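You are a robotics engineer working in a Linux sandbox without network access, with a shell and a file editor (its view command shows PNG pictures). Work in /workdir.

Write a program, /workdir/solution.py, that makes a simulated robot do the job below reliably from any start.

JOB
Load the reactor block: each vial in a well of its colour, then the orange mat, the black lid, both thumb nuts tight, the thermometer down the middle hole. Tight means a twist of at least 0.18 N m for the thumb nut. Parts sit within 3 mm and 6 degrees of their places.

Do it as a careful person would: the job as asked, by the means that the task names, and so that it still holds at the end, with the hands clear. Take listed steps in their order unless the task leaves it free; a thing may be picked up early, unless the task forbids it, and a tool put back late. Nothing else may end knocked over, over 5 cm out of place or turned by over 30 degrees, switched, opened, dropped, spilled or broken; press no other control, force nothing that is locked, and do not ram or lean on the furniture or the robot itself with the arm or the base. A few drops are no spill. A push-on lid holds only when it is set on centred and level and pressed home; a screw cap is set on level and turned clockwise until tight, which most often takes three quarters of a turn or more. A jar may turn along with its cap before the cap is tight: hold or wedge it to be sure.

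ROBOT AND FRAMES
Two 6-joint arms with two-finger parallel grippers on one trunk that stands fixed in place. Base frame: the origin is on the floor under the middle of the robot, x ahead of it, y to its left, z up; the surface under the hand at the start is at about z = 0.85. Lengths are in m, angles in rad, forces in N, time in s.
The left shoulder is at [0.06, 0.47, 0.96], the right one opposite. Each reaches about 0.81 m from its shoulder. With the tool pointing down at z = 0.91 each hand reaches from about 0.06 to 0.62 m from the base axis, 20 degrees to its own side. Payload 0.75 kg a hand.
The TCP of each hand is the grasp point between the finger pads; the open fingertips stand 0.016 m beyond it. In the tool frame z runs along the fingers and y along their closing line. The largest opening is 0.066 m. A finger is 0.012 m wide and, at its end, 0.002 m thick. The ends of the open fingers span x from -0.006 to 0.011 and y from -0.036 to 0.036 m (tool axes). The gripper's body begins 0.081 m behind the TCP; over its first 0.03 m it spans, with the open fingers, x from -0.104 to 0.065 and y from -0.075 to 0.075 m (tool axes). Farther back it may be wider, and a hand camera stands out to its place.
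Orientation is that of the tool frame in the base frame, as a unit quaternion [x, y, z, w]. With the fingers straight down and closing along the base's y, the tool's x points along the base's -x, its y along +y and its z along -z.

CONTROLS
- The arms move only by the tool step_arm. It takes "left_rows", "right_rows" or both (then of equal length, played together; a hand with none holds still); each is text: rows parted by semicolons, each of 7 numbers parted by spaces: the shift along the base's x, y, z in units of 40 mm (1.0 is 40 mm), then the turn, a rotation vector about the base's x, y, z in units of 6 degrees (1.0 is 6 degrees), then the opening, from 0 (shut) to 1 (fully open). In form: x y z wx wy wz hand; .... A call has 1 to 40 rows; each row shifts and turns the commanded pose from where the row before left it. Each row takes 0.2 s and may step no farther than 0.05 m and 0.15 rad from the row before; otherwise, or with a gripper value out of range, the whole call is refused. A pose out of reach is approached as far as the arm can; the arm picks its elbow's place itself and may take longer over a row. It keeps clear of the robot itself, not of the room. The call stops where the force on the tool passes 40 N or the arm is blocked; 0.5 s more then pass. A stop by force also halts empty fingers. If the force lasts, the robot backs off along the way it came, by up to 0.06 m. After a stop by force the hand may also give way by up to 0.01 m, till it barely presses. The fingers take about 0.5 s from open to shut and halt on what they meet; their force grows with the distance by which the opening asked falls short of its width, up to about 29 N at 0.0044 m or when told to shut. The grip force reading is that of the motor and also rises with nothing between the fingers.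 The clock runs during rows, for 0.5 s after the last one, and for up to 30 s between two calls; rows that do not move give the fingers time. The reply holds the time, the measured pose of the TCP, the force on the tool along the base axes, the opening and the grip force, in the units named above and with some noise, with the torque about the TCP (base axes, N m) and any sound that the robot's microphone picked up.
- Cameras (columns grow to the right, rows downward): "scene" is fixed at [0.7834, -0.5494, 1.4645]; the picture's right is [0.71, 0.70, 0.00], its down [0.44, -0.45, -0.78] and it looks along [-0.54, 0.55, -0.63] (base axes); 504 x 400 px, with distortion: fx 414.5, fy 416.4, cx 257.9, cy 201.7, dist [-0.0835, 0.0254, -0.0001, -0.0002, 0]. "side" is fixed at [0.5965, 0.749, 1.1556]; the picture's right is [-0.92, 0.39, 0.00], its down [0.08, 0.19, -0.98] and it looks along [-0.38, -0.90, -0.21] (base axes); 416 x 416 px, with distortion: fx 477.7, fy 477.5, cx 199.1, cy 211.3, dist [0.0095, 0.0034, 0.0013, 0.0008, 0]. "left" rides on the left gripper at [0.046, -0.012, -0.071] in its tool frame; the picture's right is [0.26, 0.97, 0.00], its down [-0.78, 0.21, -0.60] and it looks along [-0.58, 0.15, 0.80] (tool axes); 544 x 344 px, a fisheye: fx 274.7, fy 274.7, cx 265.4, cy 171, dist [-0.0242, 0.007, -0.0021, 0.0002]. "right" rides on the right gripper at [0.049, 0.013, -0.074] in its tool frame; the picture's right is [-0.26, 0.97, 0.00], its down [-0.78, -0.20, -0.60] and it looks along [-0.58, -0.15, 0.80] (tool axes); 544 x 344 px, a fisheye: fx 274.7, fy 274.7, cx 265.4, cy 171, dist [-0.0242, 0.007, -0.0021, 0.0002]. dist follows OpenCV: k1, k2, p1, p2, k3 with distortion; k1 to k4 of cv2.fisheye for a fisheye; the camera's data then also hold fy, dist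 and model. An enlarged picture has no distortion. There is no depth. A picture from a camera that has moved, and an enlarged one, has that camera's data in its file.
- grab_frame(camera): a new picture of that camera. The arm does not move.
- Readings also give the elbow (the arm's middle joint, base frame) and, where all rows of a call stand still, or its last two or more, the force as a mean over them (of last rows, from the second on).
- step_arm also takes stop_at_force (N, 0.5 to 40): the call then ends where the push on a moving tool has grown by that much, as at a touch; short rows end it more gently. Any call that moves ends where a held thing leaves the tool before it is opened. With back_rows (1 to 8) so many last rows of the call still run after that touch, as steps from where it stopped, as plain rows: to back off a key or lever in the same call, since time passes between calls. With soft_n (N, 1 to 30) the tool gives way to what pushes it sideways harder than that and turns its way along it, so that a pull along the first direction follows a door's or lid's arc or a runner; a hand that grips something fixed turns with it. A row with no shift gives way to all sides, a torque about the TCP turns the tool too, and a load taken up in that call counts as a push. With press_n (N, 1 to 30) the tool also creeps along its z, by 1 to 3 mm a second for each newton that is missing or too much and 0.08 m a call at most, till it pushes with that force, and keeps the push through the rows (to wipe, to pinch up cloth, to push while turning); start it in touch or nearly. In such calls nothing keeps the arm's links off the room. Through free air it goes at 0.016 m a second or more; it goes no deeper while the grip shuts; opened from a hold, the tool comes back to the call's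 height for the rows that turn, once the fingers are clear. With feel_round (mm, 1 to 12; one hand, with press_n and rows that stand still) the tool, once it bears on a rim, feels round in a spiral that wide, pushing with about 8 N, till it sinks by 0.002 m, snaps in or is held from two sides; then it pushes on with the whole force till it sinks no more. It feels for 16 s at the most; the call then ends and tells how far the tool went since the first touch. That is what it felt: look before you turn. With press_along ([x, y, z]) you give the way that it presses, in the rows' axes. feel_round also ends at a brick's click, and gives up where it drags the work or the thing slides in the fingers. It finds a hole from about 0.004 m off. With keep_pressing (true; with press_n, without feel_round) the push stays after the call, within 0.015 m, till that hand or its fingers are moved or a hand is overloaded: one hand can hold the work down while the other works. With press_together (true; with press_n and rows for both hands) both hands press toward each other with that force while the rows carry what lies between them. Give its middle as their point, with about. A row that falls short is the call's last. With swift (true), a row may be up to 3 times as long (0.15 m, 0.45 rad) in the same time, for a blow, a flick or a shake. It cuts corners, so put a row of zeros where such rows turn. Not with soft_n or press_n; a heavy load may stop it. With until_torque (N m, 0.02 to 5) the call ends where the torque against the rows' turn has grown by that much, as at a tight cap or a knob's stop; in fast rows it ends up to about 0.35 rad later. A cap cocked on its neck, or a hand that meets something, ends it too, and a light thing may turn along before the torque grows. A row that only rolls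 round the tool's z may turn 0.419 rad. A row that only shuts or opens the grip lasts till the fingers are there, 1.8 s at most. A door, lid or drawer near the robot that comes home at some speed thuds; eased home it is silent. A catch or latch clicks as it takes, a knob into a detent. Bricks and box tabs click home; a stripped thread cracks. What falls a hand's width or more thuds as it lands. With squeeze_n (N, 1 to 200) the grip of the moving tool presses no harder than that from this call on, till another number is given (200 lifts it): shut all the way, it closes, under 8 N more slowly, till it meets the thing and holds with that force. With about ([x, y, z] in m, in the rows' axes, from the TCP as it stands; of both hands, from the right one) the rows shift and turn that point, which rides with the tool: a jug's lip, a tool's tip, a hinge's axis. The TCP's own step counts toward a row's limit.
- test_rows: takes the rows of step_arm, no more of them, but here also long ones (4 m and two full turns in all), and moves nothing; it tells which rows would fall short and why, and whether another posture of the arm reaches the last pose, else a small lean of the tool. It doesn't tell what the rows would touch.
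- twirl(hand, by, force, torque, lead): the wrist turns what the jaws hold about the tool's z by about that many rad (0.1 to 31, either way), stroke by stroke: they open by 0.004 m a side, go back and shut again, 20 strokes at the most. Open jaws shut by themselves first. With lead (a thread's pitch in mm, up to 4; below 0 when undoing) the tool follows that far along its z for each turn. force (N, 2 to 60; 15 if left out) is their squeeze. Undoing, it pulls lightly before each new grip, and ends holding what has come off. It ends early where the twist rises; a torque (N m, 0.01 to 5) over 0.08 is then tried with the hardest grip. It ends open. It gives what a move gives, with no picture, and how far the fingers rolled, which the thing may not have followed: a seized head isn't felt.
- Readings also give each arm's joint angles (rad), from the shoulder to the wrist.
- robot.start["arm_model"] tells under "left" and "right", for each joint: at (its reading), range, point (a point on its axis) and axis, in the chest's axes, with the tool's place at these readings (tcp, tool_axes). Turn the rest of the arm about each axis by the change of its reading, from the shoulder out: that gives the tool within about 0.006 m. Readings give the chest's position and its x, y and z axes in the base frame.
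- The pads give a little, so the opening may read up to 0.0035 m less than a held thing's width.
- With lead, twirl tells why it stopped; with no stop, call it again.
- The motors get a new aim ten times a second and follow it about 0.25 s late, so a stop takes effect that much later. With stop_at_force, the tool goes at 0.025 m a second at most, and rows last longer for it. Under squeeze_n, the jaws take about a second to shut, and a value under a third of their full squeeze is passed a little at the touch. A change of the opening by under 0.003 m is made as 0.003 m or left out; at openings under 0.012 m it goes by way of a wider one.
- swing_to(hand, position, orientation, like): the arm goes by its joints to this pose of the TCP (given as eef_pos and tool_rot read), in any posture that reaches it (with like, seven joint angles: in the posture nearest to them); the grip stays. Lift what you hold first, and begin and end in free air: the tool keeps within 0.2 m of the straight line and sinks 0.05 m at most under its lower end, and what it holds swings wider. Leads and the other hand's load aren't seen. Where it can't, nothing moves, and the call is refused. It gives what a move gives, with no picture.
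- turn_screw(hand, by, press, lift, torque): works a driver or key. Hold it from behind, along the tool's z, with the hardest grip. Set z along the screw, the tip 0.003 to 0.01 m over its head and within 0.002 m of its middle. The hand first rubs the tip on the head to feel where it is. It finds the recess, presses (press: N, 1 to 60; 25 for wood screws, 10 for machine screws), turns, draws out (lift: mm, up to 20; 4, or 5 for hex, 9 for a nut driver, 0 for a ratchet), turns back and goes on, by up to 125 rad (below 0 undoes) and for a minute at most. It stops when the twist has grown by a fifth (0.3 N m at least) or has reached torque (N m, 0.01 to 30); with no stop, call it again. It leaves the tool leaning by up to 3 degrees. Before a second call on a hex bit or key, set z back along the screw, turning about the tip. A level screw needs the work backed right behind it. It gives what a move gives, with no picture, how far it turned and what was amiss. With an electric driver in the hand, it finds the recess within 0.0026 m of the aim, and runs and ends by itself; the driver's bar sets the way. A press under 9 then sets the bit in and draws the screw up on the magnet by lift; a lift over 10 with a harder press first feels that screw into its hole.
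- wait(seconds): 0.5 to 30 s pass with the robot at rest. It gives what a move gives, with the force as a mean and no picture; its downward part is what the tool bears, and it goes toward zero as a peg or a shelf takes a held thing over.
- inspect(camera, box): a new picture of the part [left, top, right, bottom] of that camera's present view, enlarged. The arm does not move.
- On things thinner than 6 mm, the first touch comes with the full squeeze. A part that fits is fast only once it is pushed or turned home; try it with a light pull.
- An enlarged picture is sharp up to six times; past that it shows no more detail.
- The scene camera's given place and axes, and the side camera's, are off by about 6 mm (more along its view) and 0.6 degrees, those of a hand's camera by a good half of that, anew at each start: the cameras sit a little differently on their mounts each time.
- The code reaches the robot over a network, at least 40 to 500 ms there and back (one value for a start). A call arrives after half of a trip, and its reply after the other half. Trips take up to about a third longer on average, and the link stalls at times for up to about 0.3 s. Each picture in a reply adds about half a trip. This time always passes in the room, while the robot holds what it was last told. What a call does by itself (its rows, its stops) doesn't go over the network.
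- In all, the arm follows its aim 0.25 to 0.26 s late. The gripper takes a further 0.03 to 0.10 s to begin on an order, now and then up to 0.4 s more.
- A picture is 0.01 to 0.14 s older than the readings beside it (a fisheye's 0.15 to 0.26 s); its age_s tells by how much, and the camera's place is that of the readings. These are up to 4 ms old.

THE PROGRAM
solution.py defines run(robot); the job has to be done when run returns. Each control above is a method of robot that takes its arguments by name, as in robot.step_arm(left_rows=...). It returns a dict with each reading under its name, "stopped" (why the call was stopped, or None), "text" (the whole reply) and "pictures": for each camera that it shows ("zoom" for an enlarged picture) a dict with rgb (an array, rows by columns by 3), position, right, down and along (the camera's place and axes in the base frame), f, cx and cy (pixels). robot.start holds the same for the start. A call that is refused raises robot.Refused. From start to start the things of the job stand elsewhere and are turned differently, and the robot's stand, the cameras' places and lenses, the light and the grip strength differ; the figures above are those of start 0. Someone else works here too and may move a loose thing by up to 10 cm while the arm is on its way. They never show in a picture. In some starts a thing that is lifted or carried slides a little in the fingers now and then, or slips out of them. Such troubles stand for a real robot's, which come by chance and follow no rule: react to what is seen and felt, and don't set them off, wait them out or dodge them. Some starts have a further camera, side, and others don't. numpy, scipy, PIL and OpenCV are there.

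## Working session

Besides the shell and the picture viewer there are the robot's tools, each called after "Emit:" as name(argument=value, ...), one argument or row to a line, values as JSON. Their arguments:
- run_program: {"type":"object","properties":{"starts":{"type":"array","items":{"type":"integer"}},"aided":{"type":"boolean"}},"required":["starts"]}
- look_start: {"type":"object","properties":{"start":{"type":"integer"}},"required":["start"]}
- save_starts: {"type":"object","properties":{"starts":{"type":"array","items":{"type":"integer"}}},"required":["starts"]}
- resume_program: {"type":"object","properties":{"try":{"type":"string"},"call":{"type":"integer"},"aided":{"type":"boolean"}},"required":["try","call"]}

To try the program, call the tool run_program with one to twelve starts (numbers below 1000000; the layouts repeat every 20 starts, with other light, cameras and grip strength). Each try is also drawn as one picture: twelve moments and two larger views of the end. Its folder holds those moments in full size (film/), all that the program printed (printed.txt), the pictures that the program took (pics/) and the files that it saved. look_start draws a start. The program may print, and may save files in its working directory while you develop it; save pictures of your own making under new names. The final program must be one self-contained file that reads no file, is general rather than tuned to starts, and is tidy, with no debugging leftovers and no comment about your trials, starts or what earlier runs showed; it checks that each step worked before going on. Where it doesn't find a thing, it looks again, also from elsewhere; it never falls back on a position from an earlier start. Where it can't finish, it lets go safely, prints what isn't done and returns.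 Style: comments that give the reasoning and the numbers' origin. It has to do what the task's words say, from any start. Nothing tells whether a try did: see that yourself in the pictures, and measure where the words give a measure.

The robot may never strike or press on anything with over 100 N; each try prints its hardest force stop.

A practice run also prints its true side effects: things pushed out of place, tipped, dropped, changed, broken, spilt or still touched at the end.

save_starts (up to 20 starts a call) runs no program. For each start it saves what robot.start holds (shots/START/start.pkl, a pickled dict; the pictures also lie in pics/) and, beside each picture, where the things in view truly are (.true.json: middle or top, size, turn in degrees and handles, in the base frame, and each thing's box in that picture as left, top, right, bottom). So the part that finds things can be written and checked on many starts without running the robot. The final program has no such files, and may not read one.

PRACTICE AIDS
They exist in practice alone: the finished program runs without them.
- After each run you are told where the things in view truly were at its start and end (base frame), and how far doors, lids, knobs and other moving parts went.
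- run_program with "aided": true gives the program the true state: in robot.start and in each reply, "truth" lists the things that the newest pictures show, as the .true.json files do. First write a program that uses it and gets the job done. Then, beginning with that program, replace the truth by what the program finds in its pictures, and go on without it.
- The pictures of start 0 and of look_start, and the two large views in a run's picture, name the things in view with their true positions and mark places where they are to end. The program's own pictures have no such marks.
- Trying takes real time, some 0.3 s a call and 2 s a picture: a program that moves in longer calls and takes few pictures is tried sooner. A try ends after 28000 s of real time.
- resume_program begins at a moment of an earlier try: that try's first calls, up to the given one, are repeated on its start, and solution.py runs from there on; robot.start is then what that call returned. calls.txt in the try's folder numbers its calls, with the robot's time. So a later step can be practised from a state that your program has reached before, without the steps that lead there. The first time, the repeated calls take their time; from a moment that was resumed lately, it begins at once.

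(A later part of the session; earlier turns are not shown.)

```bash
cd /workdir && cat src/p1_arm.py
```

```text
"""Loads the reactor block: vials, mat, lid, thumb nuts, thermometer."""
import copy
import itertools

import cv2
import numpy as np
from scipy import ndimage
from scipy.optimize import least_squares

MM = 0.001
DEG = np.pi / 180
X, Y, Z = np.eye(3)


class Trouble(Exception):
    """A step did not work out; the message says what was seen or felt."""


# ---------------------------------------------------------------- poses (4 x 4 matrices)

def pose(at=(0, 0, 0), turn=(0, 0, 0)):
    T = np.eye(4)
    T[:3, :3] = cv2.Rodrigues(np.array(turn, float))[0]
    T[:3, 3] = at
    return T


def turns(axis, angles):
    """A pose for each angle, turned that far about the unit axis."""
    K, angles = np.zeros((4, 4)), np.asarray(angles, float)[..., None, None]
    K[:3, :3] = np.cross(np.eye(3), axis)
    return np.eye(4) + np.sin(angles) * K + (1 - np.cos(angles)) * (K @ K)


def inverse(T):
    return np.linalg.inv(T)


def carry(T, points):
    return np.asarray(points) @ T[:3, :3].T + T[:3, 3]


def shifted(T, by):
    return pose(by) @ T


def unit(v):
    return v / np.maximum(np.linalg.norm(v, axis=-1, keepdims=True), 1e-12)


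def norm(v):
    return np.linalg.norm(v, axis=-1)


def turn_between(A, B):
    """The rotation vector, in base axes, that takes pose A's axes to B's."""
    return cv2.Rodrigues(B[:3, :3] @ A[:3, :3].T)[0].ravel()


def between(A, B, share):
    T = pose(turn=share * turn_between(A, B)) @ A
    T[:3, 3] = A[:3, 3] + share * (B[:3, 3] - A[:3, 3])
    return T


def tool_pose(at, heading, lean=0.0, roll=0.0):
    """Fingers down, the camera looking toward `heading`; `lean` swings the tips that way."""
    return pose(at, heading * Z) @ pose(turn=roll * X) @ pose(turn=(np.pi - lean) * Y)


def from_quaternion(at, q):
    sine = norm(np.array(q[:3]))
    return pose(at, 2 * np.arctan2(sine, q[3]) * unit(np.array(q[:3])))


# ---------------------------------------------------------------- the arm

# Links as robot.start["arm_model"] gives them: upper arm with a 60 mm crank, forearm, hand.
AXES = (Z, Y, Y, Z, Y, Z)
LINKS = ((0, 0, 0), (0.0595, 0, 0.3), (0, 0, 0.2), (0, 0, 0.1), (0, 0, 0.105), (0, 0, 0.0947))
HAND_LENGTH = 0.1997
# Its joint ranges less a margin; the elbow also keeps 20 degrees off the stretched pose.
JOINT_LOW = np.array([-2.9, -1.7, 0.5, -2.6, 0.25, -2.95])
JOINT_HIGH = np.array([2.9, 1.17, 2.9, 2.6, 2.13, 2.95])
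# Rough link masses (kg) and their places: they only shape the sag, whose size is calibrated.
MASSES = ((0, (0, 0, 0)), (0.8, (0.03, 0, 0.15)), (0.35, (0, 0, 0.1)), (0.4, (0, 0, 0.05)),
          (0.15, (0, 0, 0.1)), (0.6, (-0.02, 0, 0.005)))
# Expected size of the arm's errors: 6 joint zeros (rad), sag of joints 2 to 5 (rad per N m),
# the stand's shift and tilt, the camera's shift and turn on its mount.
ERROR_SIZE = np.r_[[2 * DEG] * 6, 0.2 * DEG, 0.3 * DEG, 0.5 * DEG, 0.5 * DEG,
                   [2 * MM] * 3, [0.4 * DEG] * 2, [6 * MM] * 3, [0.4 * DEG] * 3]
FULL_OPENING = 66 * MM
TIP = 16 * MM  # the fingertips, beyond the TCP
PAD = np.array([3 * MM, 0, TIP - 2 * MM])  # the fingers slope inward, so they pinch here, with their tips
BENCH = 0.85
SAFE_HEIGHT = 0.96  # 2 cm over the tallest part, the thermometer in its tube


def finger_points(opening):
    """Points over each finger, in tool axes. They were measured in side views: the rows give
    a height over the tip, x of the back and front, y of the inner and outer face."""
    cuts = MM * np.array([[0, -1.7, 8.3, 0, 1.6], [45, -18, 17, 4.5, 22.4], [62, -27, 28, 6.2, 28], [72, -25, 25, 7.2, 28]])
    up = np.arange(0, 73, 4) * MM
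    back, front, inner, outer = (np.interp(up, cuts[:, 0], column) for column in cuts[:, 1:].T)
    finger = np.concatenate([np.c_[x, opening / 2 + y, TIP - up] for x in np.linspace(back, front, 4) for y in (inner, outer)])
    return np.array([finger, finger * [1, -1, 1]])


def hand_points(opening):
    """The fingers and the underside of the gripper's body: the rail with the camera, and the nose."""
    rail, nose = np.mgrid[-31:66:8, -78:79:13, -72:-71], np.mgrid[-104:-31:12, -52:53:13, -81:-80]
    return np.vstack([*finger_points(opening), MM * rail.reshape(3, -1).T, MM * nose.reshape(3, -1).T])


class Arm:
    """One arm. Poses are true ones: the readings corrected by the calibrated errors."""

    def __init__(self, robot, side):
        start = robot.start
        self.robot, self.side = robot, side
        self.shoulder = np.add(start["arm_model"][side]["point"][1], start["chest position"])
        self.errors = np.zeros(len(ERROR_SIZE))
        self.reply = start
        self.mount = inverse(self.read_pose()) @ camera_pose(start["pictures"][side])
        self.bench_colour = bench_colour(start["pictures"][side]["rgb"])
        self.first_picture = Picture(self, start["pictures"][side])
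        self.q = self.solve(self.read_pose())
        self.aim = self.solve(tool_pose(start[side + "_eef_pos"], 0))
        self.opening = FULL_OPENING
        self.load = self.held = self.origin = None  # what it holds, its pose in the tool's axes, where it was

    def read(self, name):
        return np.array(self.reply[f"{self.side}_{name}"])

    def read_pose(self):
        return from_quaternion(self.read("eef_pos"), self.read("tool_rot"))

    def chain(self, q):
        """The frame of each joint, then the tool's."""
        frames, T = [], pose(self.shoulder)
        for axis, angle, link in zip(AXES, q, LINKS):
            T = T @ pose(turn=axis * angle)
            frames.append(T)
            T = T @ pose(link)
        return frames + [T]

    def solve(self, T):
        """Joint angles, elbow up, for poses of the ideal arm; NaN where it is too far."""
        d = T[..., :3, 3] - HAND_LENGTH * T[..., :3, 2] - self.shoulder
        upper, fore, span = np.hypot(0.0595, 0.3), 0.3, norm(d)
        span = np.where((span < upper + fore) & (span > 0.05), span, np.nan)
        line = np.arctan2(norm(d[..., :2]), d[..., 2])
        q1 = np.arctan2(d[..., 1], d[..., 0])
        q2 = line - np.arccos((upper**2 + span**2 - fore**2) / (2 * upper * span)) - np.arctan2(0.0595, 0.3)
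        pitch = line + np.arccos((fore**2 + span**2 - upper**2) / (2 * fore * span))
        W = turns(Y, -pitch) @ turns(Z, -q1) @ T
        return np.stack([q1, q2, pitch - q2, np.arctan2(W[..., 1, 2], W[..., 0, 2]),
                         np.arccos(np.clip(W[..., 2, 2], -1, 1)), np.arctan2(W[..., 2, 1], -W[..., 2, 0])], -1)

    def torques(self, q):
        """What the links' weight puts on each joint, N m."""
        frames = np.array(self.chain(q)[:6])
        mass = np.array([m for m, _ in MASSES])
        moment = mass[:, None] * [carry(F, c) for F, (_, c) in zip(frames, MASSES)]
        lever = np.cumsum(moment[::-1], 0)[::-1] - np.cumsum(mass[::-1])[::-1, None] * frames[:, :3, 3]
        axes = np.einsum("kij,kj->ki", frames[:, :3, :3], AXES)
        return 9.81 * (lever[:, 0] * axes[:, 1] - lever[:, 1] * axes[:, 0])

    def sag(self, q, errors):
        """True minus read joint angles: wrong zeros, and flex under load."""
        return errors[:6] + np.r_[0, errors[6:10], 0] * self.torques(q)

    def dead_band(self, q):
        """Half the change of command that friction swallows when a joint reverses (rad, measured)."""
        return 0.003 + 0.0015 * abs(self.torques(q))

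    def stand(self, errors):
        return pose(self.shoulder + errors[10:13], [*errors[13:15], 0]) @ pose(-self.shoulder)

    def tool_at(self, q, errors=None):
        errors = self.errors if errors is None else errors
        return self.stand(errors) @ self.chain(q + self.sag(q, errors))[-1]

    def camera_in_tool(self, errors=None):
        errors = self.errors if errors is None else errors
        return shifted(self.mount, errors[15:18]) @ pose(turn=errors[18:21])

    @property
    def tool(self):
        return self.tool_at(self.q)

    def joints_for(self, T):
        """The joint readings at which the tool truly has pose T."""
        true = self.solve(inverse(self.stand(self.errors)) @ T)
        if np.isnan(true).any():
            return true
        return true - self.sag(true - self.errors[:6], self.errors)

    def room(self, T):
        """How far (rad) the joints stay within their ranges at these poses; below 0 if they don't."""
        q = self.solve(inverse(self.stand(self.errors)) @ T) - self.errors[:6]
        margins = np.minimum(q - JOINT_LOW, JOINT_HIGH - q) * [1, 1, 0.6, 1, 1, 1]  # a straight elbow wobbles
        return np.nan_to_num(margins.min(-1), nan=-1)

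    def bearing(self, point):
        return np.arctan2(point[1] - self.shoulder[1], point[0] - self.shoulder[0])

    # ---- moving

    def send(self, aims, **options):
        """Commands a list of joint angles, one to a row, and reads where the arm has got to."""
        poses = [self.chain(q)[-1] for q in [self.aim, *aims]]
        rows, longest = [], 2.94 if options.get("swift") else 0.98  # a row may take 0.05 m and 0.15 rad, or thrice that
        for A, B in zip(poses, poses[1:]):
            step, turn = B[:3, 3] - A[:3, 3], turn_between(A, B)
            parts = int(max(norm(step) / 0.05, norm(turn) / 0.15) / longest) + 1
            row = [*step / parts / 0.04, *turn / parts / (6 * DEG), self.opening / FULL_OPENING]
            rows += [" ".join(f"{v:.5f}" for v in row)] * parts
        for first in range(0, len(rows), 40):
            self.reply = self.robot.step_arm(**{self.side + "_rows": ";".join(rows[first:first + 40])}, **options)
            if self.reply["stopped"]:
                self.take_up()
                if "stop_at_force" in options or "until_torque" in options:
                    return
                raise Trouble(f"the {self.side} arm stopped: {self.reply['stopped']}")
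        self.aim, self.q = aims[-1], self.solve(self.read_pose())

    def take_up(self):
        """After a move that the robot ended by itself, the command is taken to lie where it stands."""
        q = self.solve(self.read_pose())
        self.aim, self.q = self.aim + q - self.q, q

    def follow(self, path, **options):
        """Moves through joint angles. Each joint's command leads by its dead band, and ends
        in the middle of that band, where the joint does not creep."""
        bias, band = self.aim - self.q, self.dead_band(path[-1])
        aims, lead, last = [], np.zeros(6), self.q
        for q in path:
            moves = abs(q - last) > 0.6e-3
            lead = np.where(moves, np.sign(q - last) * band, lead)
            last = np.where(moves, q, last)
            aims.append(last + bias + lead)
        self.send(aims + [aims[-1]] * 2 + [last + bias], **options)

    def rest(self):
        """Waits till the joints stand still; near full stretch they go on for seconds."""
        for _ in range(8):
            before = self.q
            self.send([self.aim])
            if abs(self.q - before).max() < 1.5e-3:
                break

    def straight(self, T, step):
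        """The joint angles along the tool's straight way to T, `step` apart."""
        A = self.tool
        rows = int(max(norm(T[:3, 3] - A[:3, 3]) / step, norm(turn_between(A, T)) / 0.12)) + 1
        path = [self.joints_for(between(A, T, k / rows)) for k in range(1, rows + 1)]
        if np.isnan(path).any():
            raise Trouble("a place is out of reach")
        return path

    def line(self, T, step=25 * MM):
        self.follow(self.straight(T, step))

    def lowest(self, T):
        """The height of the lowest point of the fingers and their load at pose T."""
        points = finger_points(self.opening).reshape(-1, 3)
        if self.load:
            points = np.vstack([points, carry(self.held, self.load.hull)])
        return carry(T, points)[:, 2].min()

    def over(self, T):
        """T raised to a safe height, with the tips swung outward if the arm is too short for that."""
        at = T[:3, 3]
        for lean in np.arange(0, 50, 4) * DEG:
            high = pose(at, lean * np.cross(unit((at - self.shoulder) * [1, 1, 0]), Z)) @ shifted(T, -at)
            high = shifted(high, max(SAFE_HEIGHT - self.lowest(high), 0) * Z)
            if self.room(high) > 0:
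                return high
        raise Trouble("a place is out of reach")

    def swing(self, T):
        """Goes to T over everything on the bench: up, across by the joints (which never leaves
        their ranges), and down."""
        if self.lowest(self.tool) < SAFE_HEIGHT - 5 * MM:
            self.line(self.over(self.tool))
        high = self.over(T)
        goal = self.joints_for(high)
        rows = int(max(abs(goal - self.q) / [0.07, 0.07, 0.09, 0.12, 0.12, 0.13])) + 1
        path = np.linspace(self.q, goal, rows + 1)[1:]
        for q in path[:-1]:  # where that way sags, the shoulder lifts
            tool = self.tool_at(q)
            q[1] -= max(SAFE_HEIGHT - self.lowest(tool), 0) / norm((tool[:3, 3] - self.shoulder)[:2])
        self.follow(path)
        if high[2, 3] > T[2, 3] + MM:
            self.line(T)

    def sunk(self, points, height):
        """The joint angles at which the shoulder alone has brought points of the tool to a height."""
        q = self.q.copy()
        for _ in range(2):
            here = carry(self.tool_at(q), points).mean(0)
            q[1] += (here[2] - height) / norm((here - self.shoulder)[:2])
        return q

    def level(self, points):
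        return carry(self.tool, points)[:, 2].mean()

    def sink(self, points, height, path=None):
        """Brings points of the tool down to a height: along a path, or else by the shoulder alone,
        which keeps the aim best (to 0.3 mm). The joints are soft, about 1 N a millimetre, so what is
        in the way just leaves the tool short, even after a further nudge. Gives by how much."""
        def by_shoulder(to):
            q = self.sunk(points, to)
            return np.linspace(self.q, q, int(abs(q[1] - self.q[1]) / 0.008) + 2)[1:]

        bias = self.aim - self.q
        self.follow(by_shoulder(height) if path is None else path)
        while (before := self.level(points)) > height + 1.5 * MM:
            self.follow(by_shoulder(max(height, before - 4 * MM)))
            note("  nudge", round((before - height) * 1e3, 1), round((self.level(points) - height) * 1e3, 1))  # DEV
            if self.level(points) > before - MM:
                break
        short = self.level(points) - height
        if short > 2.5 * MM:  # stop pressing
            self.send([self.q + bias])
        return short

    def slide_down(self, T, points):
        """Goes straight down to T, a centimetre at a time. False if something holds the tool up."""
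        way = self.level(points) - carry(T, points)[:, 2].mean()
        for height in np.linspace(way, 0, int(abs(way) / (10 * MM)) + 2)[1:]:
            stage = shifted(T, height * Z)
            short = self.sink(points, carry(stage, points)[:, 2].mean(), self.straight(stage, 4 * MM))
            note("  slide", round(height * 1e3), round(short * 1e3, 1), change(stage, self.tool))  # DEV
            if short > 3 * MM:
                return False
        return True

    def take_aim(self, T, points, hover, within):
        """Goes to `hover` over pose T, to where the shoulder alone will bring points of the tool
        to their places in that pose. Each order lands about 0.6 mm off, and the big joints stick
        too much for small steps. So the wrist swings out and back, always from the same side,
        till it is on aim."""
        goal = carry(T, points)
        height, wrist = goal[:, 2].mean(), np.eye(6)[3:]
        over = self.joints_for(T)
        over[1] -= hover / norm((goal.mean(0) - self.shoulder)[:2])
        self.line(self.tool_at(over), 12 * MM)
        for attempt in range(12):
            q = self.sunk(points, height)
            here = carry(self.tool_at(q), points)
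            miss = (goal - here)[:, :2]
            note("  aim", attempt, (miss * 1e3).round(1).tolist(), round((carry(self.tool, points)[:, 2].mean() - height) * 1e3, 1), "q3", self.q[2].round(2))  # DEV
            if norm(miss).max() < within * (1 + attempt / 8):
                return
            if norm(miss).max() > 3.5 * MM or abs(self.q - over)[3:].max() > 0.04:
                self.line(self.tool_at(over))
                continue
            slope = np.array([(carry(self.tool_at(q + 1e-3 * joint), points) - here)[:, :2].ravel() for joint in wrist]).T / 1e-3
            step = np.linalg.solve(slope.T @ slope + 1e-4 * np.eye(3), slope.T @ miss.ravel())
            back = self.q + (0.7 if attempt else 1) * step @ wrist  # part of a later miss is chance
            self.follow([back + 0.008 * wrist.sum(0)] * 2 + [back])

    def grip(self, opening, rows=2, **options):
        self.opening = opening
        self.send([self.aim] * rows, **options)

    def grips(self, thing):
        return abs(self.read("gripper_width") + 1.5 * MM - thing.width) < 3.5 * MM  # the pads give up to 3.5 mm

    def look(self, points=None):
        """A picture from the hand's camera: all its view, or enlarged to these points."""
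        self.rest()
        if points is None:
            return Picture(self, self.robot.grab_frame(camera=self.side)["pictures"][self.side])
        size = np.array(self.first_picture.open.shape[::-1])
        uv = self.first_picture.project(points, self.tool @ self.camera_in_tool()).clip(0, size)
        half = np.clip(np.ptp(uv, axis=0).max() / 2 + 15, 45, size.min() / 2)
        middle = np.clip((uv.min(0) + uv.max(0)) / 2, half, size - half)
        box = [int(v) for v in (*middle - half, *middle + half)]
        return Picture(self, self.robot.inspect(camera=self.side, box=box)["pictures"]["zoom"])


def camera_pose(shot):
    T = np.eye(4)
    T[:3] = np.c_[shot["right"], shot["down"], shot["along"], shot["position"]]
    U, _, V = np.linalg.svd(T[:3, :3])
    T[:3, :3] = U @ V
    return T
```

```bash
cd /workdir && cat src/p2_vision.py src/p3_calibrate.py
```

```text
# ---------------------------------------------------------------- pictures

# The patch of bench within the arms' reach, and the grid of its top views.
AREA_LOW, AREA_HIGH = np.array([0.17, -0.45]), np.array([0.70, 0.47])
GRID = np.stack(np.meshgrid(*[np.arange(a, b, MM) for a, b in zip(AREA_LOW, AREA_HIGH)], indexing="ij"), -1)
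# Colours are balanced so that the bench is grey. The paints then have these hues, and white has this cast.
HUES = {"red": 0, "yellow": 46, "green": 139, "blue": 224, "purple": 267, "orange": 14}
WHITE = np.float32([0.97, 1, 1.14])


def bench_colour(rgb):
    """The bench's colour, scaled to a mean of 1: it fills most of a picture's brighter half."""
    rgb = rgb.reshape(-1, 3).astype(np.float32)
    bright = rgb[rgb.sum(1) > np.median(rgb.sum(1))]
    return np.median(bright / bright.mean(1, keepdims=True), 0)


def tint(colour):
    """A function of RGB values: how strongly they have this colour, about 0.5 for full paint."""
    def strength(rgb):
        r, g, b = np.moveaxis(rgb, -1, 0)
        chroma = (r - (g + b) / 2 + 0.866j * (g - b)) * np.exp(-1j * HUES[colour] * DEG)
        return np.maximum(chroma.real - 2 * abs(chroma.imag), 0) / (np.maximum(np.maximum(r, g), b) + 25)
    return strength


def lightness(rgb):
    return 0.5 * np.log(rgb.sum(-1) + 40)


def vividness(rgb):
    return np.ptp(rgb / WHITE, axis=-1) / (rgb.max(-1) + 25)


def darkness(rgb):
    return -lightness(rgb)


def contrast(inside, outside, feature):
    """How much a feature falls going outward, or without one how much the colour changes at all.
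    1 is the least that counts as an edge, about three times the pictures' grain."""
    if feature:
        return (feature(inside) - feature(outside)) / 0.03
    return norm(inside - outside) / ((inside + outside).sum(-1) / 2 + 60) / 0.012


class Picture:
    """A hand camera's picture, whole (fisheye) or enlarged (pinhole)."""

    def __init__(self, arm, shot):
        self.arm = arm
        self.rgb = cv2.GaussianBlur(shot["rgb"] / arm.bench_colour, (0, 0), 0.6)
        self.f, self.middle = shot["f"], np.array([shot["cx"], shot["cy"]])
        self.lens = shot["dist"] if shot.get("model") == "fisheye" else None
        # The picture's axes are given finer than the tool's, but its place wanders by a millimetre or two.
        T = camera_pose(shot) @ inverse(arm.mount)
        self.q = arm.solve(shifted(T, arm.read("eef_pos") - T[:3, 3]))
        self.opening = float(arm.read("gripper_width"))
        self.locate()

    def locate(self):
        """Works out from the arm's calibration where the camera was and what the fingers hide."""
        self.tool = self.arm.tool_at(self.q)
        self.camera = self.tool @ self.arm.camera_in_tool()
        self.eye = self.camera[:3, 3]
        self.open = np.ones(self.rgb.shape[:2], np.float32)
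        self.open = self.without(*(carry(self.tool, finger) for finger in finger_points(self.opening))).open
        if self.lens is not None:  # the lens leaves the corners black
            rows, columns = np.indices(self.open.shape)
            self.open *= np.hypot(columns - self.middle[0], rows - self.middle[1]) < 1.0 * self.f

    def without(self, *bodies):
        """This picture, less what these convex bodies (given as points) hide."""
        other = copy.copy(self)
        other.open = self.open.copy()
        for points in bodies:
            outline = cv2.convexHull(np.int32(self.project(points).clip(-9999, 9999)))
            cv2.fillConvexPoly(other.open, outline, 0)
            cv2.polylines(other.open, [outline], True, 0, int(self.f / 150) + 1)
        return other

    def hides(self, points, place):
        """Whether a body stands nearer to the eye than a place does, as seen from above."""
        return norm(points[:, :2].mean(0) - self.eye[:2]) < norm(place[:2] - self.eye[:2]) - 5 * MM

    def project(self, points, camera=None):
        P = carry(inverse(self.camera if camera is None else camera), points)
        x, y, z = P[..., 0], P[..., 1], P[..., 2]
        if self.lens is None:
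            scale = 1 / np.maximum(z, 1e-3)
        else:
            r = np.sqrt(x * x + y * y) + 1e-9
            angle = np.arctan2(r, z)
            scale = angle * np.polyval([*self.lens[3::-1], 1], angle * angle) / r
        return P[..., :2] * (self.f * scale)[..., None] + self.middle

    def sample(self, uv, layer=None):
        """The picture's colours (or another layer's values) at these places; 0 outside it."""
        flat = uv.reshape(-1, uv.shape[-2], 2).astype(np.float32)
        values = cv2.remap(self.rgb if layer is None else layer, flat, None, cv2.INTER_LINEAR)
        return values.reshape(uv.shape[:-1] + values.shape[2:])

    def shows(self, points):
        return self.sample(self.project(points), self.open) > 0.99

    def from_above(self, height):
        """The level plane at this height on GRID, and where it is in view."""
        uv = self.project(np.dstack([GRID, np.full(GRID.shape[:2], height)]))
        return self.sample(uv), self.sample(uv, self.open) > 0.99

    def across(self, T, curve):
        """For a curve at pose T: its places in the picture, the outward normals there, and the size of a pixel."""
        points, along, outward = carry(T, curve[:, :3]), curve[:, 3:6] @ T[:3, :3].T, curve[:, 6:] @ T[:3, :3].T
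        uv = self.project(points)
        normal = unit(self.project(points + 1e-4 * along) - uv) @ [[0, 1], [-1, 0]]
        normal *= np.sign(np.sum(normal * (self.project(points + 1e-4 * outward) - uv), 1))[:, None]
        return uv, normal, norm(points - self.eye) / self.f

    def edges(self, T, curve, feature, reach):
        """Seeks the edge across each point of a curve, within `reach` metres. Gives its place,
        its normal, the size of a pixel there, and which points have an edge."""
        uv, normal, pixel = self.across(T, curve)
        width = max(reach / np.median(pixel), 2.0)
        steps = np.arange(-int(2 * width) - 3, int(2 * width) + 4) / 2
        rgb = self.sample(uv[:, None] + steps[:, None] * normal[:, None])
        rise = contrast(rgb[:, :-4], rgb[:, 4:], feature)
        steps, rows = steps[2:-2], np.arange(len(uv))
        peak = 1 + np.argmax((rise * np.exp(-0.5 * (steps / width) ** 2))[:, 1:-1], 1)
        before, top, after = (rise[rows, peak + k] for k in (-1, 0, 1))
        offset = steps[peak] + np.clip(0.25 * (after - before) / np.maximum(2 * top - before - after, 1e-6), -0.5, 0.5)
        return uv + offset[:, None] * normal, normal, pixel, top > 1

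    def seek(self, outline, T, span):
        """The shift across the line of sight, up to `span`, that lays most of an outline on edges."""
        curves = [(curve, feature) for curve, feature in outline(carry(inverse(T), self.eye)) if len(curve)]
        sight = unit(carry(T, curves[0][0][:, :3]).mean(0) - self.eye)
        right = unit(np.cross(self.camera[:3, 1], sight))
        shifts = np.mgrid[-1:1:29j, -1:1:29j].reshape(2, -1).T @ [right, np.cross(sight, right)] * span
        score = 0
        for curve, feature in curves:
            _, normal, pixel = self.across(T, curve)
            uv = self.project(carry(T, curve[:, :3]) + shifts[:, None])
            aside = normal * np.maximum(span / 14 / pixel, 1)[:, None]
            rise = contrast(self.sample(uv - aside), self.sample(uv + aside), feature)
            score += np.where(self.sample(uv, self.open) > 0.99, np.tanh(rise.clip(0) / 8), 0.3).sum(1)
        return shifts[np.argmax(score * (1 - 0.1 * (norm(shifts) / span) ** 2))]


# ---------------------------------------------------------------- fitting outlines to edges
# An outline is a function of the eye's place in the thing's axes. It gives a list of
# (curve, feature); a curve's rows hold a point, the direction along it and the one outward.

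def circle(radius, z=0.0, centre=(0, 0), count=24):
    angle = np.arange(count) * 2 * np.pi / count
    out = np.c_[np.cos(angle), np.sin(angle), 0 * angle]
    return np.c_[radius * out + [*centre, z], np.cross(Z, out), out]


def segment(a, b, outward, count=10):
    share = (np.arange(count)[:, None] + 0.5) / count
    return np.c_[a + share * np.subtract(b, a), np.tile(np.r_[np.subtract(b, a), outward], (count, 1))]


def near_arc(eye, radius, z, outward, count=36):
    """The part of a circle round the z axis that faces the eye; `outward` is up or down."""
    curve = circle(radius, z, count=count)
    curve = curve[np.sum(curve[:, 6:8] * unit(eye[:2] - curve[:, :2]), 1) > 0.25]
    curve[:, 6:] = outward * Z
    return curve


def flanks(eye, radius, low, high, count=12):
    """The two straight edges that the eye sees of a cylinder round the z axis."""
    half = np.arccos(min(radius / norm(eye[:2]), 1))
    out = [np.array([np.cos(a), np.sin(a), 0]) for a in np.arctan2(eye[1], eye[0]) + np.array([-half, half])]
    return np.vstack([segment(radius * o + low * Z, radius * o + high * Z, o, count) for o in out])


def fit(outline, guess, pictures, spread, reaches=(3 * MM, 1.5 * MM, 0.7 * MM), span=0.0, hidden=True):
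    """The pose near `guess` at which the outline lies on the pictures' edges, and the share
    of its visible points that do. `spread` is how far off the guess may be in the thing's own
    axes: three shifts, three turns. With `span`, the outline is first sought as a whole."""
    x, stiffness = np.zeros(6), np.diag(1 / np.square(spread))
    if span:
        x[:3] = pictures[0].seek(outline, guess, span) @ guess[:3, :3]
    for reach in reaches:
        T = guess @ pose(x[:3], x[3:])
        found, in_view = [], 0
        for picture in pictures:
            for curve, feature in outline(carry(inverse(T), picture.eye)):
                if hidden and len(curve):
                    curve = curve[picture.shows(carry(T, curve[:, :3]))]
                if len(curve):
                    uv, normal, pixel, ok = picture.edges(T, curve, feature, reach)
                    found.append((picture, curve[ok, :3], uv[ok], normal[ok], pixel[ok]))
                    in_view += len(curve)
        if sum(len(f[1]) for f in found) < 8:
            return T, 0.0
        pixel = np.concatenate([f[4] for f in found])
        # An edge is good to a third of a pixel plus 0.1 mm, or 0.3 mm between views. Neighbours
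        # err alike, so a picture's points count as twenty independent ones at most.
        noise = (0.1 * MM if len(pictures) == 1 else 0.3 * MM) + pixel / 3
        worth = min(1, 20 * len(pictures) / len(pixel)) / noise**2

        def misses(v):
            T = guess @ pose(v[:3], v[3:])
            return pixel * np.concatenate([np.sum((p.project(carry(T, P)) - uv) * n, 1) for p, P, uv, n, _ in found])

        miss = misses(x)
        slope = np.array([misses(x + 1e-5 * e) - miss for e in np.eye(6)]).T / 1e-5
        step = np.zeros(6)
        for slack in (1, 0.5, 0.25, 0.15, 0.1):
            weight = worth / (1 + ((miss + slope @ step) / np.maximum(slack * reach, noise)) ** 2)
            step = -np.linalg.solve(slope.T * weight @ slope + stiffness, slope.T * weight @ miss + stiffness @ x)
        x = x + step
    return guess @ pose(x[:3], x[3:]), np.sum(abs(miss + slope @ step) < 2 * noise) / max(in_view, 16)


# ---------------------------------------------------------------- finding round things in top views

def ring_mean(level, inner, outer):
    """At each cell of a top view, the mean over the ring between these radii (mm)."""
    size = int(outer) + 1
    r = np.hypot(*np.mgrid[-size:size + 1, -size:size + 1])
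    kernel = np.clip(outer - r + 0.5, 0, 1) * np.clip(r - inner + 0.5 + (inner == 0), 0, 1)
    return cv2.filter2D(level.astype(np.float32), -1, kernel / kernel.sum())


def peaks(score, least, apart=9, most=25):
    """The places (x, y) of the highest local maxima in a top view."""
    cells = np.argwhere((score > least) & (score == cv2.dilate(score, np.ones((2 * apart + 1,) * 2))))
    return GRID[tuple(cells[np.argsort(-score[tuple(cells.T)])[:most]].T)]


def match(pattern, spots, stretch=0.2):
    """Lays a plane pattern over the spots, letting it stretch a little. Gives the indices of
    the pattern's points that were met, and their spots."""
    a, b = pattern[:, :2] @ [1, 1j], spots @ [1, 1j]
    i, j = np.nonzero(np.triu(abs(a - a[:, None]) > 0.7 * abs(a - a[:, None]).max()))
    k, m = np.nonzero(b != b[:, None])
    ratio = (b[m] - b[k]) / (a[j] - a[i])[:, None]
    pair, other = np.nonzero(abs(abs(ratio) - 1) < stretch)
    if not len(pair):
        return [], []
    laid = b[k[other], None] + ratio[pair, other, None] * (a - a[i[pair], None])
    gaps = abs(laid[:, :, None] - b)
    best = gaps[np.argmin(np.minimum(gaps.min(2), 5 * MM).sum(1))]
    met = np.nonzero(best.min(1) < 5 * MM)[0]
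    return met, spots[best.argmin(1)[met]]


def level_pose(pattern, spots, height):
    """The level pose that takes the pattern's points nearest to the spots."""
    a, b = pattern[:, :2] @ [1, 1j], spots @ [1, 1j]
    turn = np.angle(np.vdot(a - a.mean(), b - b.mean()))
    middle = b.mean() - np.exp(1j * turn) * a.mean()
    return pose([middle.real, middle.imag, height], turn * Z)


# ---------------------------------------------------------------- calibrating the arms
# The readings are some degrees off, far too much for these fits. The block's ten rings and the
# rack's ten holes are exact grids on level faces, so views of them show each arm's errors.


class Grid:
    """Two rows of five round marks on a level face. Its pose is their middle, x along the rows."""

    pose = None

    def __init__(self):
        self.marks = self.pitch * np.array([[i, j, 0] for j in (-0.5, 0.5) for i in range(-2, 3)])

    def outline(self, eye):
        return [(np.vstack([circle(self.radius, 0, mark[:2], 20) for mark in self.marks]), self.feature)]

    def spot(self, picture):
        """The grid's pose, the marks that show and their places, if it is anywhere in the picture."""
        rgb, seen = picture.from_above(self.height)
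        level, r = self.feature(rgb), self.radius / MM
        score = ring_mean(level, self.inside / MM, r) - ring_mean(level, r + 1, r + 3)
        if self.inside:
            score = np.minimum(score, ring_mean(level, self.inside / MM, r) - ring_mean(level, 0, self.inside / MM - 1))
        else:  # the block's wells are dark too, but have coloured rims
            score *= ring_mean(vividness(rgb) > 0.25, 0, 25) < 0.1
        met, spots = match(self.marks, peaks(score * (ring_mean(seen, 0, r + 3) > 0.99), self.faintest))
        if len(met) < 7 or np.ptp(self.marks[met, 0]) < np.ptp(self.marks[:, 0]):
            return None  # without both end columns, it could be a column off
        found = level_pose(self.marks[met], spots, self.height)
        return found, self.marks[met], picture.project(np.c_[spots, np.full(len(spots), self.height)])

    def search(self, pictures):
        """Finds the grid afresh. Gives the sightings that agree: (picture, grid, marks, places)."""
        found = [(picture, *spot) for picture in pictures if (spot := self.spot(picture))]
        if found:
            middles = np.array([T[:3, 3] for _, T, _, _ in found])
            T = found[np.argmin(norm(middles - middles[:, None]).sum(1))][1]
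            self.pose = T if T[:3, 0] @ self.lengthwise > 0 else T @ turns(Z, np.pi)
        return [(picture, self, marks * np.sign(T[:3, 0] @ self.pose[:3, 0]), uv)
                for picture, T, marks, uv in found if norm(T[:3, 3] - self.pose[:3, 3]) < 0.08]

    def trace(self, pictures):
        """The same, finer, by the marks' edges near where they are expected."""
        sightings = []
        for picture in pictures:
            marks = self.marks[picture.shows(carry(self.pose, self.marks))]
            if len(marks) >= 5:
                T, support = fit(self.outline, self.pose, [picture], [4 * MM] * 3 + [2 * DEG] * 3)
                if support > 0.6:
                    sightings.append((picture, self, marks, picture.project(carry(T, marks))))
        return sightings


def fingertip_outline(eye, opening=FULL_OPENING):
    """The last 25 mm of the open fingers as the hand's camera sees them; slopes as measured."""
    curves = []
    for side in (-1, 1):
        def corner(x, y, up):
            return np.array([x * MM, side * (opening / 2 + y * MM), TIP - up * MM])
        curves += [segment(corner(8.67, 2.53, 2), corner(12.97, 13.18, 25), [1, side, 0], 12),
                   segment(corner(7.3, 0, 0), corner(-0.7, 0, 0), [0, -side, 0], 6),
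                   segment(corner(-2.38, 0.2, 2), corner(-10.73, 2.5, 25), [0, -side, 0], 12)]
    return [(np.vstack(curves), darkness)]


def find_fingertips(pictures):
    """Where the corners of the open fingertips lie in the arm's camera, whose place on its mount
    may be over a centimetre off. In the mean of several pictures the fingers stand out sharp."""
    mean = copy.copy(pictures[0])
    mean.rgb = np.mean([p.rgb for p in pictures], 0)
    curve = fingertip_outline(None)[0][0]
    shifts = np.mgrid[-12:13, -12:13, -24:25:2].reshape(3, -1).T * MM @ mean.camera[:3, :3].T
    inside, outside = (mean.sample(mean.project(shifts[:, None] + carry(mean.tool, curve[:, :3] + d * unit(curve[:, 6:]))),
                                   darkness(mean.rgb)) for d in (-MM, MM))
    guess = shifted(mean.tool, shifts[np.argmax((inside - outside).sum(1))])
    T, support = fit(fingertip_outline, guess, [mean], [4 * MM] * 3 + [0.5 * DEG] * 3, (2 * MM, MM, MM), hidden=False)
    if support < 0.7:
        raise Trouble(f"the {mean.arm.side} camera doesn't show its fingertips")
    corners = np.array([[x * MM, side * FULL_OPENING / 2, TIP] for x in (-1.7, 8.3) for side in (-1, 1)])
    return mean, corners, mean.project(carry(T, corners))


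def adjust(arms, tips, sightings):
    """Finds the arms' errors and the grids' poses that best explain the fingertips' places and
    the sightings (picture, grid, marks, places). Gives each sighting's miss in pixels."""
    grids = list({id(s[1]): s[1] for s in sightings}.values())
    size = len(ERROR_SIZE)

    def unpack(x):
        errors = {arm: x[k * size:(k + 1) * size] * ERROR_SIZE for k, arm in enumerate(arms)}
        moves = x[len(arms) * size:].reshape(-1, 3)
        return errors, {g: g.pose @ pose([0.02 * m[0], 0.02 * m[1], 0], 0.1 * m[2] * Z) for g, m in zip(grids, moves)}

    cameras = {}

    def misses(x):
        errors, poses = unpack(x)
        out = []
        for picture, grid, marks, uv in sightings:
            key = (picture, errors[picture.arm].tobytes())
            if key not in cameras:
                cameras[key] = picture.arm.tool_at(picture.q, errors[picture.arm]) @ picture.arm.camera_in_tool(errors[picture.arm])
            out.append((picture.project(carry(poses[grid], marks), cameras[key]) - uv).ravel())
        return out + [4 * (p.project(corners, p.arm.camera_in_tool(errors[p.arm])) - uv).ravel() for p, corners, uv in tips]

    def cost(x):  # good to half a pixel; large misses count less than squared
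        miss = np.concatenate(misses(x)) / 0.5
        return np.r_[miss / (1 + miss**2 / 4) ** 0.25, x]

    x = least_squares(cost, np.concatenate([arm.errors / ERROR_SIZE for arm in arms] + [np.zeros(3 * len(grids))]),
                      diff_step=None, ftol=1e-3, max_nfev=25).x
    left_over = [np.sqrt(np.mean(m**2)) for m in misses(x)[:len(sightings)]]
    errors, poses = unpack(x)
    for arm in arms:
        arm.errors = errors[arm]
    for grid in grids:
        grid.pose = poses[grid]
    return np.array(left_over)


def calibrate(arms, grids, pictures):
    """Calibrates both arms from whole pictures taken with open fingers. True if they all agree."""
    tips = [find_fingertips([p for p in pictures if p.arm is arm]) for arm in arms]
    for method in (Grid.search, Grid.search, Grid.trace, Grid.trace):
        sightings = [found for grid in grids for found in method(grid, pictures)]
        if len({grid for _, grid, _, _ in sightings}) < len(grids):
            return False
        misses = adjust(arms, tips, sightings)
        for picture in pictures:
            picture.locate()
    good = [(p.arm, g) for (p, g, _, _), miss in zip(sightings, misses) if miss < 0.8]
    note("cal", [[good.count((a, g)) for g in grids] for a in arms], np.round(np.sort(misses)[-3:], 2), round(np.median(misses), 2))  # DEV
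    return all(sum(a is arm for a, _ in good) >= 6 for arm in arms) and len(good) > 0.85 * len(sightings)


# Views for the survey, as the right arm takes them (the left one mirrors them): at the grid on
# its own side or the other one, a shift from there, heading, lean, roll (degrees) and distance.
# They turn every joint widely, and between them they cover the bench.
SURVEY = [(0, (0, 0), 10, -15, 0, 0.32), (0, (0, 0), -40, 0, -15, 0.23), (0, (0, 0), 0, 10, 20, 0.21),
          (0, (0, 0), 60, 0, 0, 0.24), (0, (0, 0), 110, -10, -10, 0.26), (0, (0, 0), 40, 30, 0, 0.24),
          (0, (-0.1, 0.14), 20, -20, 0, 0.26), (0, (0.1, 0.14), 10, -5, 0, 0.27),
          (1, (0, 0), 15, 0, 20, 0.3), (1, (0, 0), 75, 5, 0, 0.3)]


def view_pose(arm, point, heading, lean, roll, distance):
    """A tool pose that shows the point just over the fingertips (20 degrees off the tool's axis).
    If that is out of reach, the view comes more and more from the arm's own side."""
    for give in np.linspace(0, 1, 11):
        T = tool_pose((0, 0, 0), heading + give * (arm.bearing(point) - heading),
                      lean + give * (35 * DEG - lean), roll * (1 - give))
        sight = arm.mount[:3, 3] + (distance + 0.15 * give) * np.array([-np.sin(20 * DEG), 0, np.cos(20 * DEG)])
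        T[:3, 3] = point - T[:3, :3] @ sight
        T[2, 3] += max(SAFE_HEIGHT + 0.02 - arm.lowest(T), 0)
        if arm.room(T) > 0.03:
            return T
    return None
```

```bash
cd /workdir && cat src/p4_things.py
```

```text
# ---------------------------------------------------------------- the things
# All sizes were measured in enlarged pictures. A loose thing's origin is the middle of its
# underside, with z up as it is to sit on the block.

COLOURS = ("red", "yellow", "green", "blue", "purple")
BLOCK_TOP, RACK_TOP, HOLE_FLOOR, BAR_TOP = 0.8843, 0.868, 0.854, 0.86
STUD_TOP = 0.933
# Heights of the undersides on the block: each part lies on the one before it.
WELL_FLOOR, MAT_SEAT, LID_SEAT, NUT_SEAT = 0.858, 0.903, 0.908, 0.918


def prism(T, half_length, half_width, top, radius=0.0):
    """An obstacle: a rounded rectangle about T's origin that stands up to the height `top`."""
    return [T[0, 3], T[1, 3], np.arctan2(T[1, 0], T[0, 0]), half_length, half_width, radius, top]


def gap(points, prisms):
    """How far each point is from the nearest prism. Heights are surer than places, and count double."""
    x, y, heading, half_length, half_width, radius, top = np.transpose(prisms)
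    d = ((points[..., :2] @ [1, 1j])[..., None] - x - 1j * y) * np.exp(-1j * heading)
    a, b = abs(d.real) - half_length, abs(d.imag) - half_width
    aside = np.hypot(a.clip(0), b.clip(0)) + np.maximum(a, b).clip(None, 0) - radius
    return np.maximum(aside, 2 * (points[..., 2:] - top)).min(-1)


def box_outline(eye, half_length, half_width, height, feature):
    """The silhouette of a box seen from above: its lower edges where the eye sees a side, else the upper."""
    edges = []
    for out, along, half, span in ((X, Y, half_length, half_width), (Y, X, half_width, half_length)):
        for sign in (-1, 1):
            middle = sign * half * out + (0 if sign * eye @ out > half else height) * Z
            edges.append(segment(middle - span * along, middle + span * along, sign * out, int(span / (3 * MM))))
    return np.vstack(edges), feature


class Block(Grid):
    pitch, height, lengthwise = 30 * MM, BLOCK_TOP, Y
    radius, inside, feature = 12.6 * MM, 9.4 * MM, staticmethod(vividness)  # the coloured rings
    faintest = 0.05  # they are thin, and pale in bright light
    studs = np.array([[-89 * MM, 0, 0], [89 * MM, 0, 0]])
    search_wide = dict(reaches=(6 * MM, 3 * MM, 1.5 * MM, 0.7 * MM))
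    colours = None

    def outline(self, eye):
        if self.colours is None:
            return super().outline(eye)
        return [(circle(self.radius, 0, mark[:2]), tint(colour)) for mark, colour in zip(self.marks, self.colours)]

    def read_colours(self, pictures):
        """Notes the colour of each well's ring."""
        rings = carry(self.pose, [circle(11 * MM, 0, mark[:2])[:, :3] for mark in self.marks])
        votes = sum(np.array([(tint(c)(p.sample(p.project(rings))) * p.shows(rings)).sum(1) for c in COLOURS]) for p in pictures)
        self.colours = [COLOURS[k] for k in votes.argmax(0)]

    def prisms(self):
        return [prism(self.pose, 104 * MM, 29 * MM, BLOCK_TOP),
                *(prism(self.pose @ pose(stud), 0, 0, STUD_TOP, 4 * MM) for stud in self.studs)]


def stud_outline(eye):
    """An M6 stud, about the middle of its chamfered tip."""
    far = circle(3 * MM, -MM)
    return [(np.vstack([flanks(eye, 3 * MM, -12 * MM, -MM, 5), far[far[:, 6:8] @ eye[:2] < 0], circle(2.1 * MM, count=16)]), None)]


def hole_outline(eye):
    """The middle hole of the lid: its chamfer and its bore."""
    return [(np.vstack([circle(3.65 * MM), circle(2.7 * MM, -MM)]), None)]


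class Rack(Grid):
    pitch, height, lengthwise = 42 * MM, RACK_TOP, X
    radius, inside, feature = 7.55 * MM, 0, staticmethod(darkness)  # the holes
    faintest = 0.14
    tube = np.array([84 * MM, 63 * MM, 0])  # holds the thermometer; two short pegs stand in line with it

    def prisms(self):
        return [prism(self.pose @ pose(21.5 * MM * Y), 104 * MM, 61.5 * MM, RACK_TOP),
                prism(self.pose @ pose(self.tube), 0, 0, 0.925, 6 * MM),
                *(prism(self.pose @ pose(self.tube * [k, 1, 0]), 0, 0, RACK_TOP + 10 * MM, 3 * MM) for k in (-1, 0))]


class Round:
    """A thing made of cylinders (radius, from, to), pinched across its axis at `grip_height`."""
    spins = turns(Z, np.arange(0, 360, 15) * DEG)
    spin_doubt = 0.01 * DEG  # its turn about its axis neither shows nor matters
    search = dict(span=7 * MM, reaches=(1.5 * MM, MM, 0.6 * MM))  # for fits from a pose that may be stale
    leads = np.zeros((1, 3))  # what has to meet a hole or a stud
    pose = None

    def __init__(self):
        self.hull = np.vstack([circle(r, z, count=12)[:, :3] for r, *ends in self.solids for z in ends])
        self.width = 2 * max(r for r, _, _ in self.solids)
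        self.length, self.opening = self.solids[-1][2], self.width + 11 * MM
        self.grasps = np.array([tool_pose(self.grip_height * Z, 0, lean * DEG) @ pose(-PAD) for lean in range(-170, 181, 10)])
        self.awkward = np.zeros(len(self.grasps))

    def seated_outline(self, eye):
        return self.outline(eye)

    def doubt_at(self, T, aside=3 * MM, heading=4 * DEG):
        """How far off it may be where it rests, in its own axes. What it rests on fixes its height and tilt."""
        if abs(T[2, 2]) > 0.7:
            return np.array([aside, aside, 1.5 * MM, DEG, DEG, self.spin_doubt])
        return np.array([1.5 * MM, aside, aside, heading, 2 * DEG, self.spin_doubt])

    def lying_poses(self, spot, half_turns):
        """Poses on its side, 30 degrees apart, with its middle over a spot."""
        headings = np.arange(0, 180 * half_turns, 30) * DEG
        return [axis_pose(spot + self.width / 2 * Z, [np.cos(h), np.sin(h), 0]) @ pose(-self.middle) for h in headings]

    def right_way(self, T, pictures):
        return T

    def prisms(self):
        axis = self.pose[:3, 2]
        lying, out = norm(axis[:2]), []
        for r, low, high in self.solids:
            T = pose(carry(self.pose, (low + high) / 2 * Z), np.arctan2(axis[1], axis[0]) * Z)
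            half = (high - low) / 2
            out.append(prism(T, half * lying, r * lying, T[2, 3] + half * abs(axis[2]) + r * lying, r * abs(axis[2])))
        return out


def body(thing, above=0.0):
    """Points round the part of a thing that stands over this height."""
    return np.maximum(carry(thing.pose, thing.hull), [-9, -9, above])


def axis_pose(at, axis):
    """The pose of a round thing with its z along `axis` and its y level."""
    axis = unit(np.asarray(axis, float))
    heading = np.arctan2(axis[1], axis[0])
    return pose(at, heading * Z) @ pose(turn=np.arccos(axis[2]) * Y)


class Vial(Round):
    solids = [(7.5 * MM, 0, 45 * MM)]
    grip_height, rise, squeeze = 37 * MM, 40 * MM, 20
    label = (7.7 * MM, 13.5 * MM, 41.5 * MM)
    middle = 27.5 * MM * Z  # of the label

    def __init__(self, colour):
        super().__init__()
        self.colour, self.name = colour, colour + " vial"

    def outline(self, eye):
        r, low, high = self.label
        curves = flanks(eye, r, low + MM, high - MM), near_arc(eye, r, low, -1), near_arc(eye, r, high, 1)
        return [(np.vstack(curves), tint(self.colour))]

    def seated_outline(self, eye):
        """In a well, only the label's upper edge stands out from the ring of the same colour."""
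        return [(near_arc(eye, self.label[0], self.label[2], 1, 60), tint(self.colour))]

    def resting_poses(self, spot):
        return [pose(spot), *self.lying_poses(spot, 1)]

    def right_way(self, T, pictures):
        """A lying label looks the same from both ends. At the base, 13 mm of glinting glass stand beyond it."""
        if T[2, 2] > 0.5:
            return T
        glass, other = MM * np.mgrid[0:1, -5:5:21j, 0:9:37j].reshape(3, -1).T, T @ pose(2 * self.middle, np.pi * Y)
        glints = [sum(np.sum(p.sample(p.project(points), roughness(p.rgb)) * p.shows(points)) for p in pictures)
                  for points in (carry(T, glass), carry(other, glass))]
        note("glints", np.round(glints))  # DEV
        return T if glints[0] > glints[1] else other


class Nut(Round):
    name = "thumb nut"
    solids = [(7.7 * MM, 0, 5 * MM), (13.4 * MM, 5 * MM, 16 * MM)]
    grip_height, rise, squeeze = 9 * MM, 30 * MM, 30
    middle = 10 * MM * Z  # of the head

    def outline(self, eye):
        rim, collar, low, high = 13.05 * MM, 7.7 * MM, 4.8 * MM, 16 * MM
        steep = abs(unit(eye - 8 * MM * Z)[2])
        curves = [(flanks(eye, rim, low, high, int(2 + 10 * (1 - steep**2))), None)]
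        if eye[2] > high:
            curves += [(circle(rim, high, count=36), None), (near_arc(eye, rim, low, -1), None)]
        elif eye[2] < 0:
            curves += [(circle(rim, low, count=36), None), (near_arc(eye, rim, high, 1), None), (circle(collar), None)]
        else:
            curves += [(np.vstack([near_arc(eye, rim, low, -1), near_arc(eye, rim, high, 1), near_arc(eye, collar, 0, -1)]), None)]
        if steep > 0.4:
            curves.append((circle(3.3 * MM, high * (eye[2] > 0), count=16), None))
        return curves

    def resting_poses(self, spot):
        return [pose(spot), pose(spot + self.length * Z, np.pi * X), *self.lying_poses(spot, 2)]


class Thermometer(Round):
    name = "thermometer"
    solids = [(2 * MM, 0, 55 * MM), (13.5 * MM, 55 * MM, 69 * MM)]
    grip_height, rise, squeeze = 61 * MM, 64 * MM, 30
    drawn = False  # out of its tube, the stem shows

    def outline(self, eye):
        head = np.vstack([flanks(eye, 13.5 * MM, 57 * MM, 66 * MM, 6), near_arc(eye, 13.5 * MM, 55.5 * MM, -1)])
        dial = circle(12.15 * MM, 69 * MM, count=36) if eye[2] > 80 * MM else near_arc(eye, 12.15 * MM, 69 * MM, -1)
        hidden = 12 * MM * max(eye[2] - 55 * MM, 0) / max(norm(eye[:2]) - 13.5 * MM, MM)  # by the head
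        if self.drawn and hidden < 48 * MM:
            head = np.vstack([head, flanks(eye, 2 * MM, 2 * MM, 53 * MM - hidden, 12), near_arc(eye, 2 * MM, 0, -1, 16)])
        return [(head, None), (dial, lightness)]


class Plate:
    """The mat or the lid: a hole for each stud and one in the middle. It is pinched across its
    width, at or near the middle, with the tips `bite` over its underside."""
    spins = turns(Z, [0, np.pi])
    width, opening, rise = 58 * MM, FULL_OPENING, 42 * MM
    spin_doubt = 2 * DEG
    search, leads = Block.search_wide, Block.studs
    pose = None

    def __init__(self, name, seat, thickness, feature, bites, squeeze):
        self.name, self.seat, self.thickness, self.feature, self.squeeze = name, seat, thickness, feature, squeeze
        self.hull = np.array(list(itertools.product((-104 * MM, 0, 104 * MM), (-29 * MM, 29 * MM), (0, thickness))))
        choices = list(itertools.product(bites, (0, 15, 30), range(0, 51, 5)))
        self.grasps = np.array([tool_pose([-back * MM, 0, bite + 2 * MM], 0, lean * DEG) @ pose(-PAD) for bite, back, lean in choices])
        self.awkward = np.array([(bite != bites[0]) + back / 20 for bite, back, _ in choices])

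    def outline(self, eye):
        holes = np.vstack([circle(3.45 * MM, self.thickness, (x * MM, 0), 12) for x in (-89, 89)])
        return [box_outline(eye, 104 * MM, 29 * MM, self.thickness, self.feature), (holes, darkness)]

    seated_outline = outline

    def doubt_at(self, T):
        return np.array([3 * MM, 3 * MM, MM, 0.5 * DEG, 0.5 * DEG, self.spin_doubt])

    def prisms(self):
        return [prism(self.pose, 104 * MM, 29 * MM, carry(self.pose, self.hull)[:, 2].max())]
```

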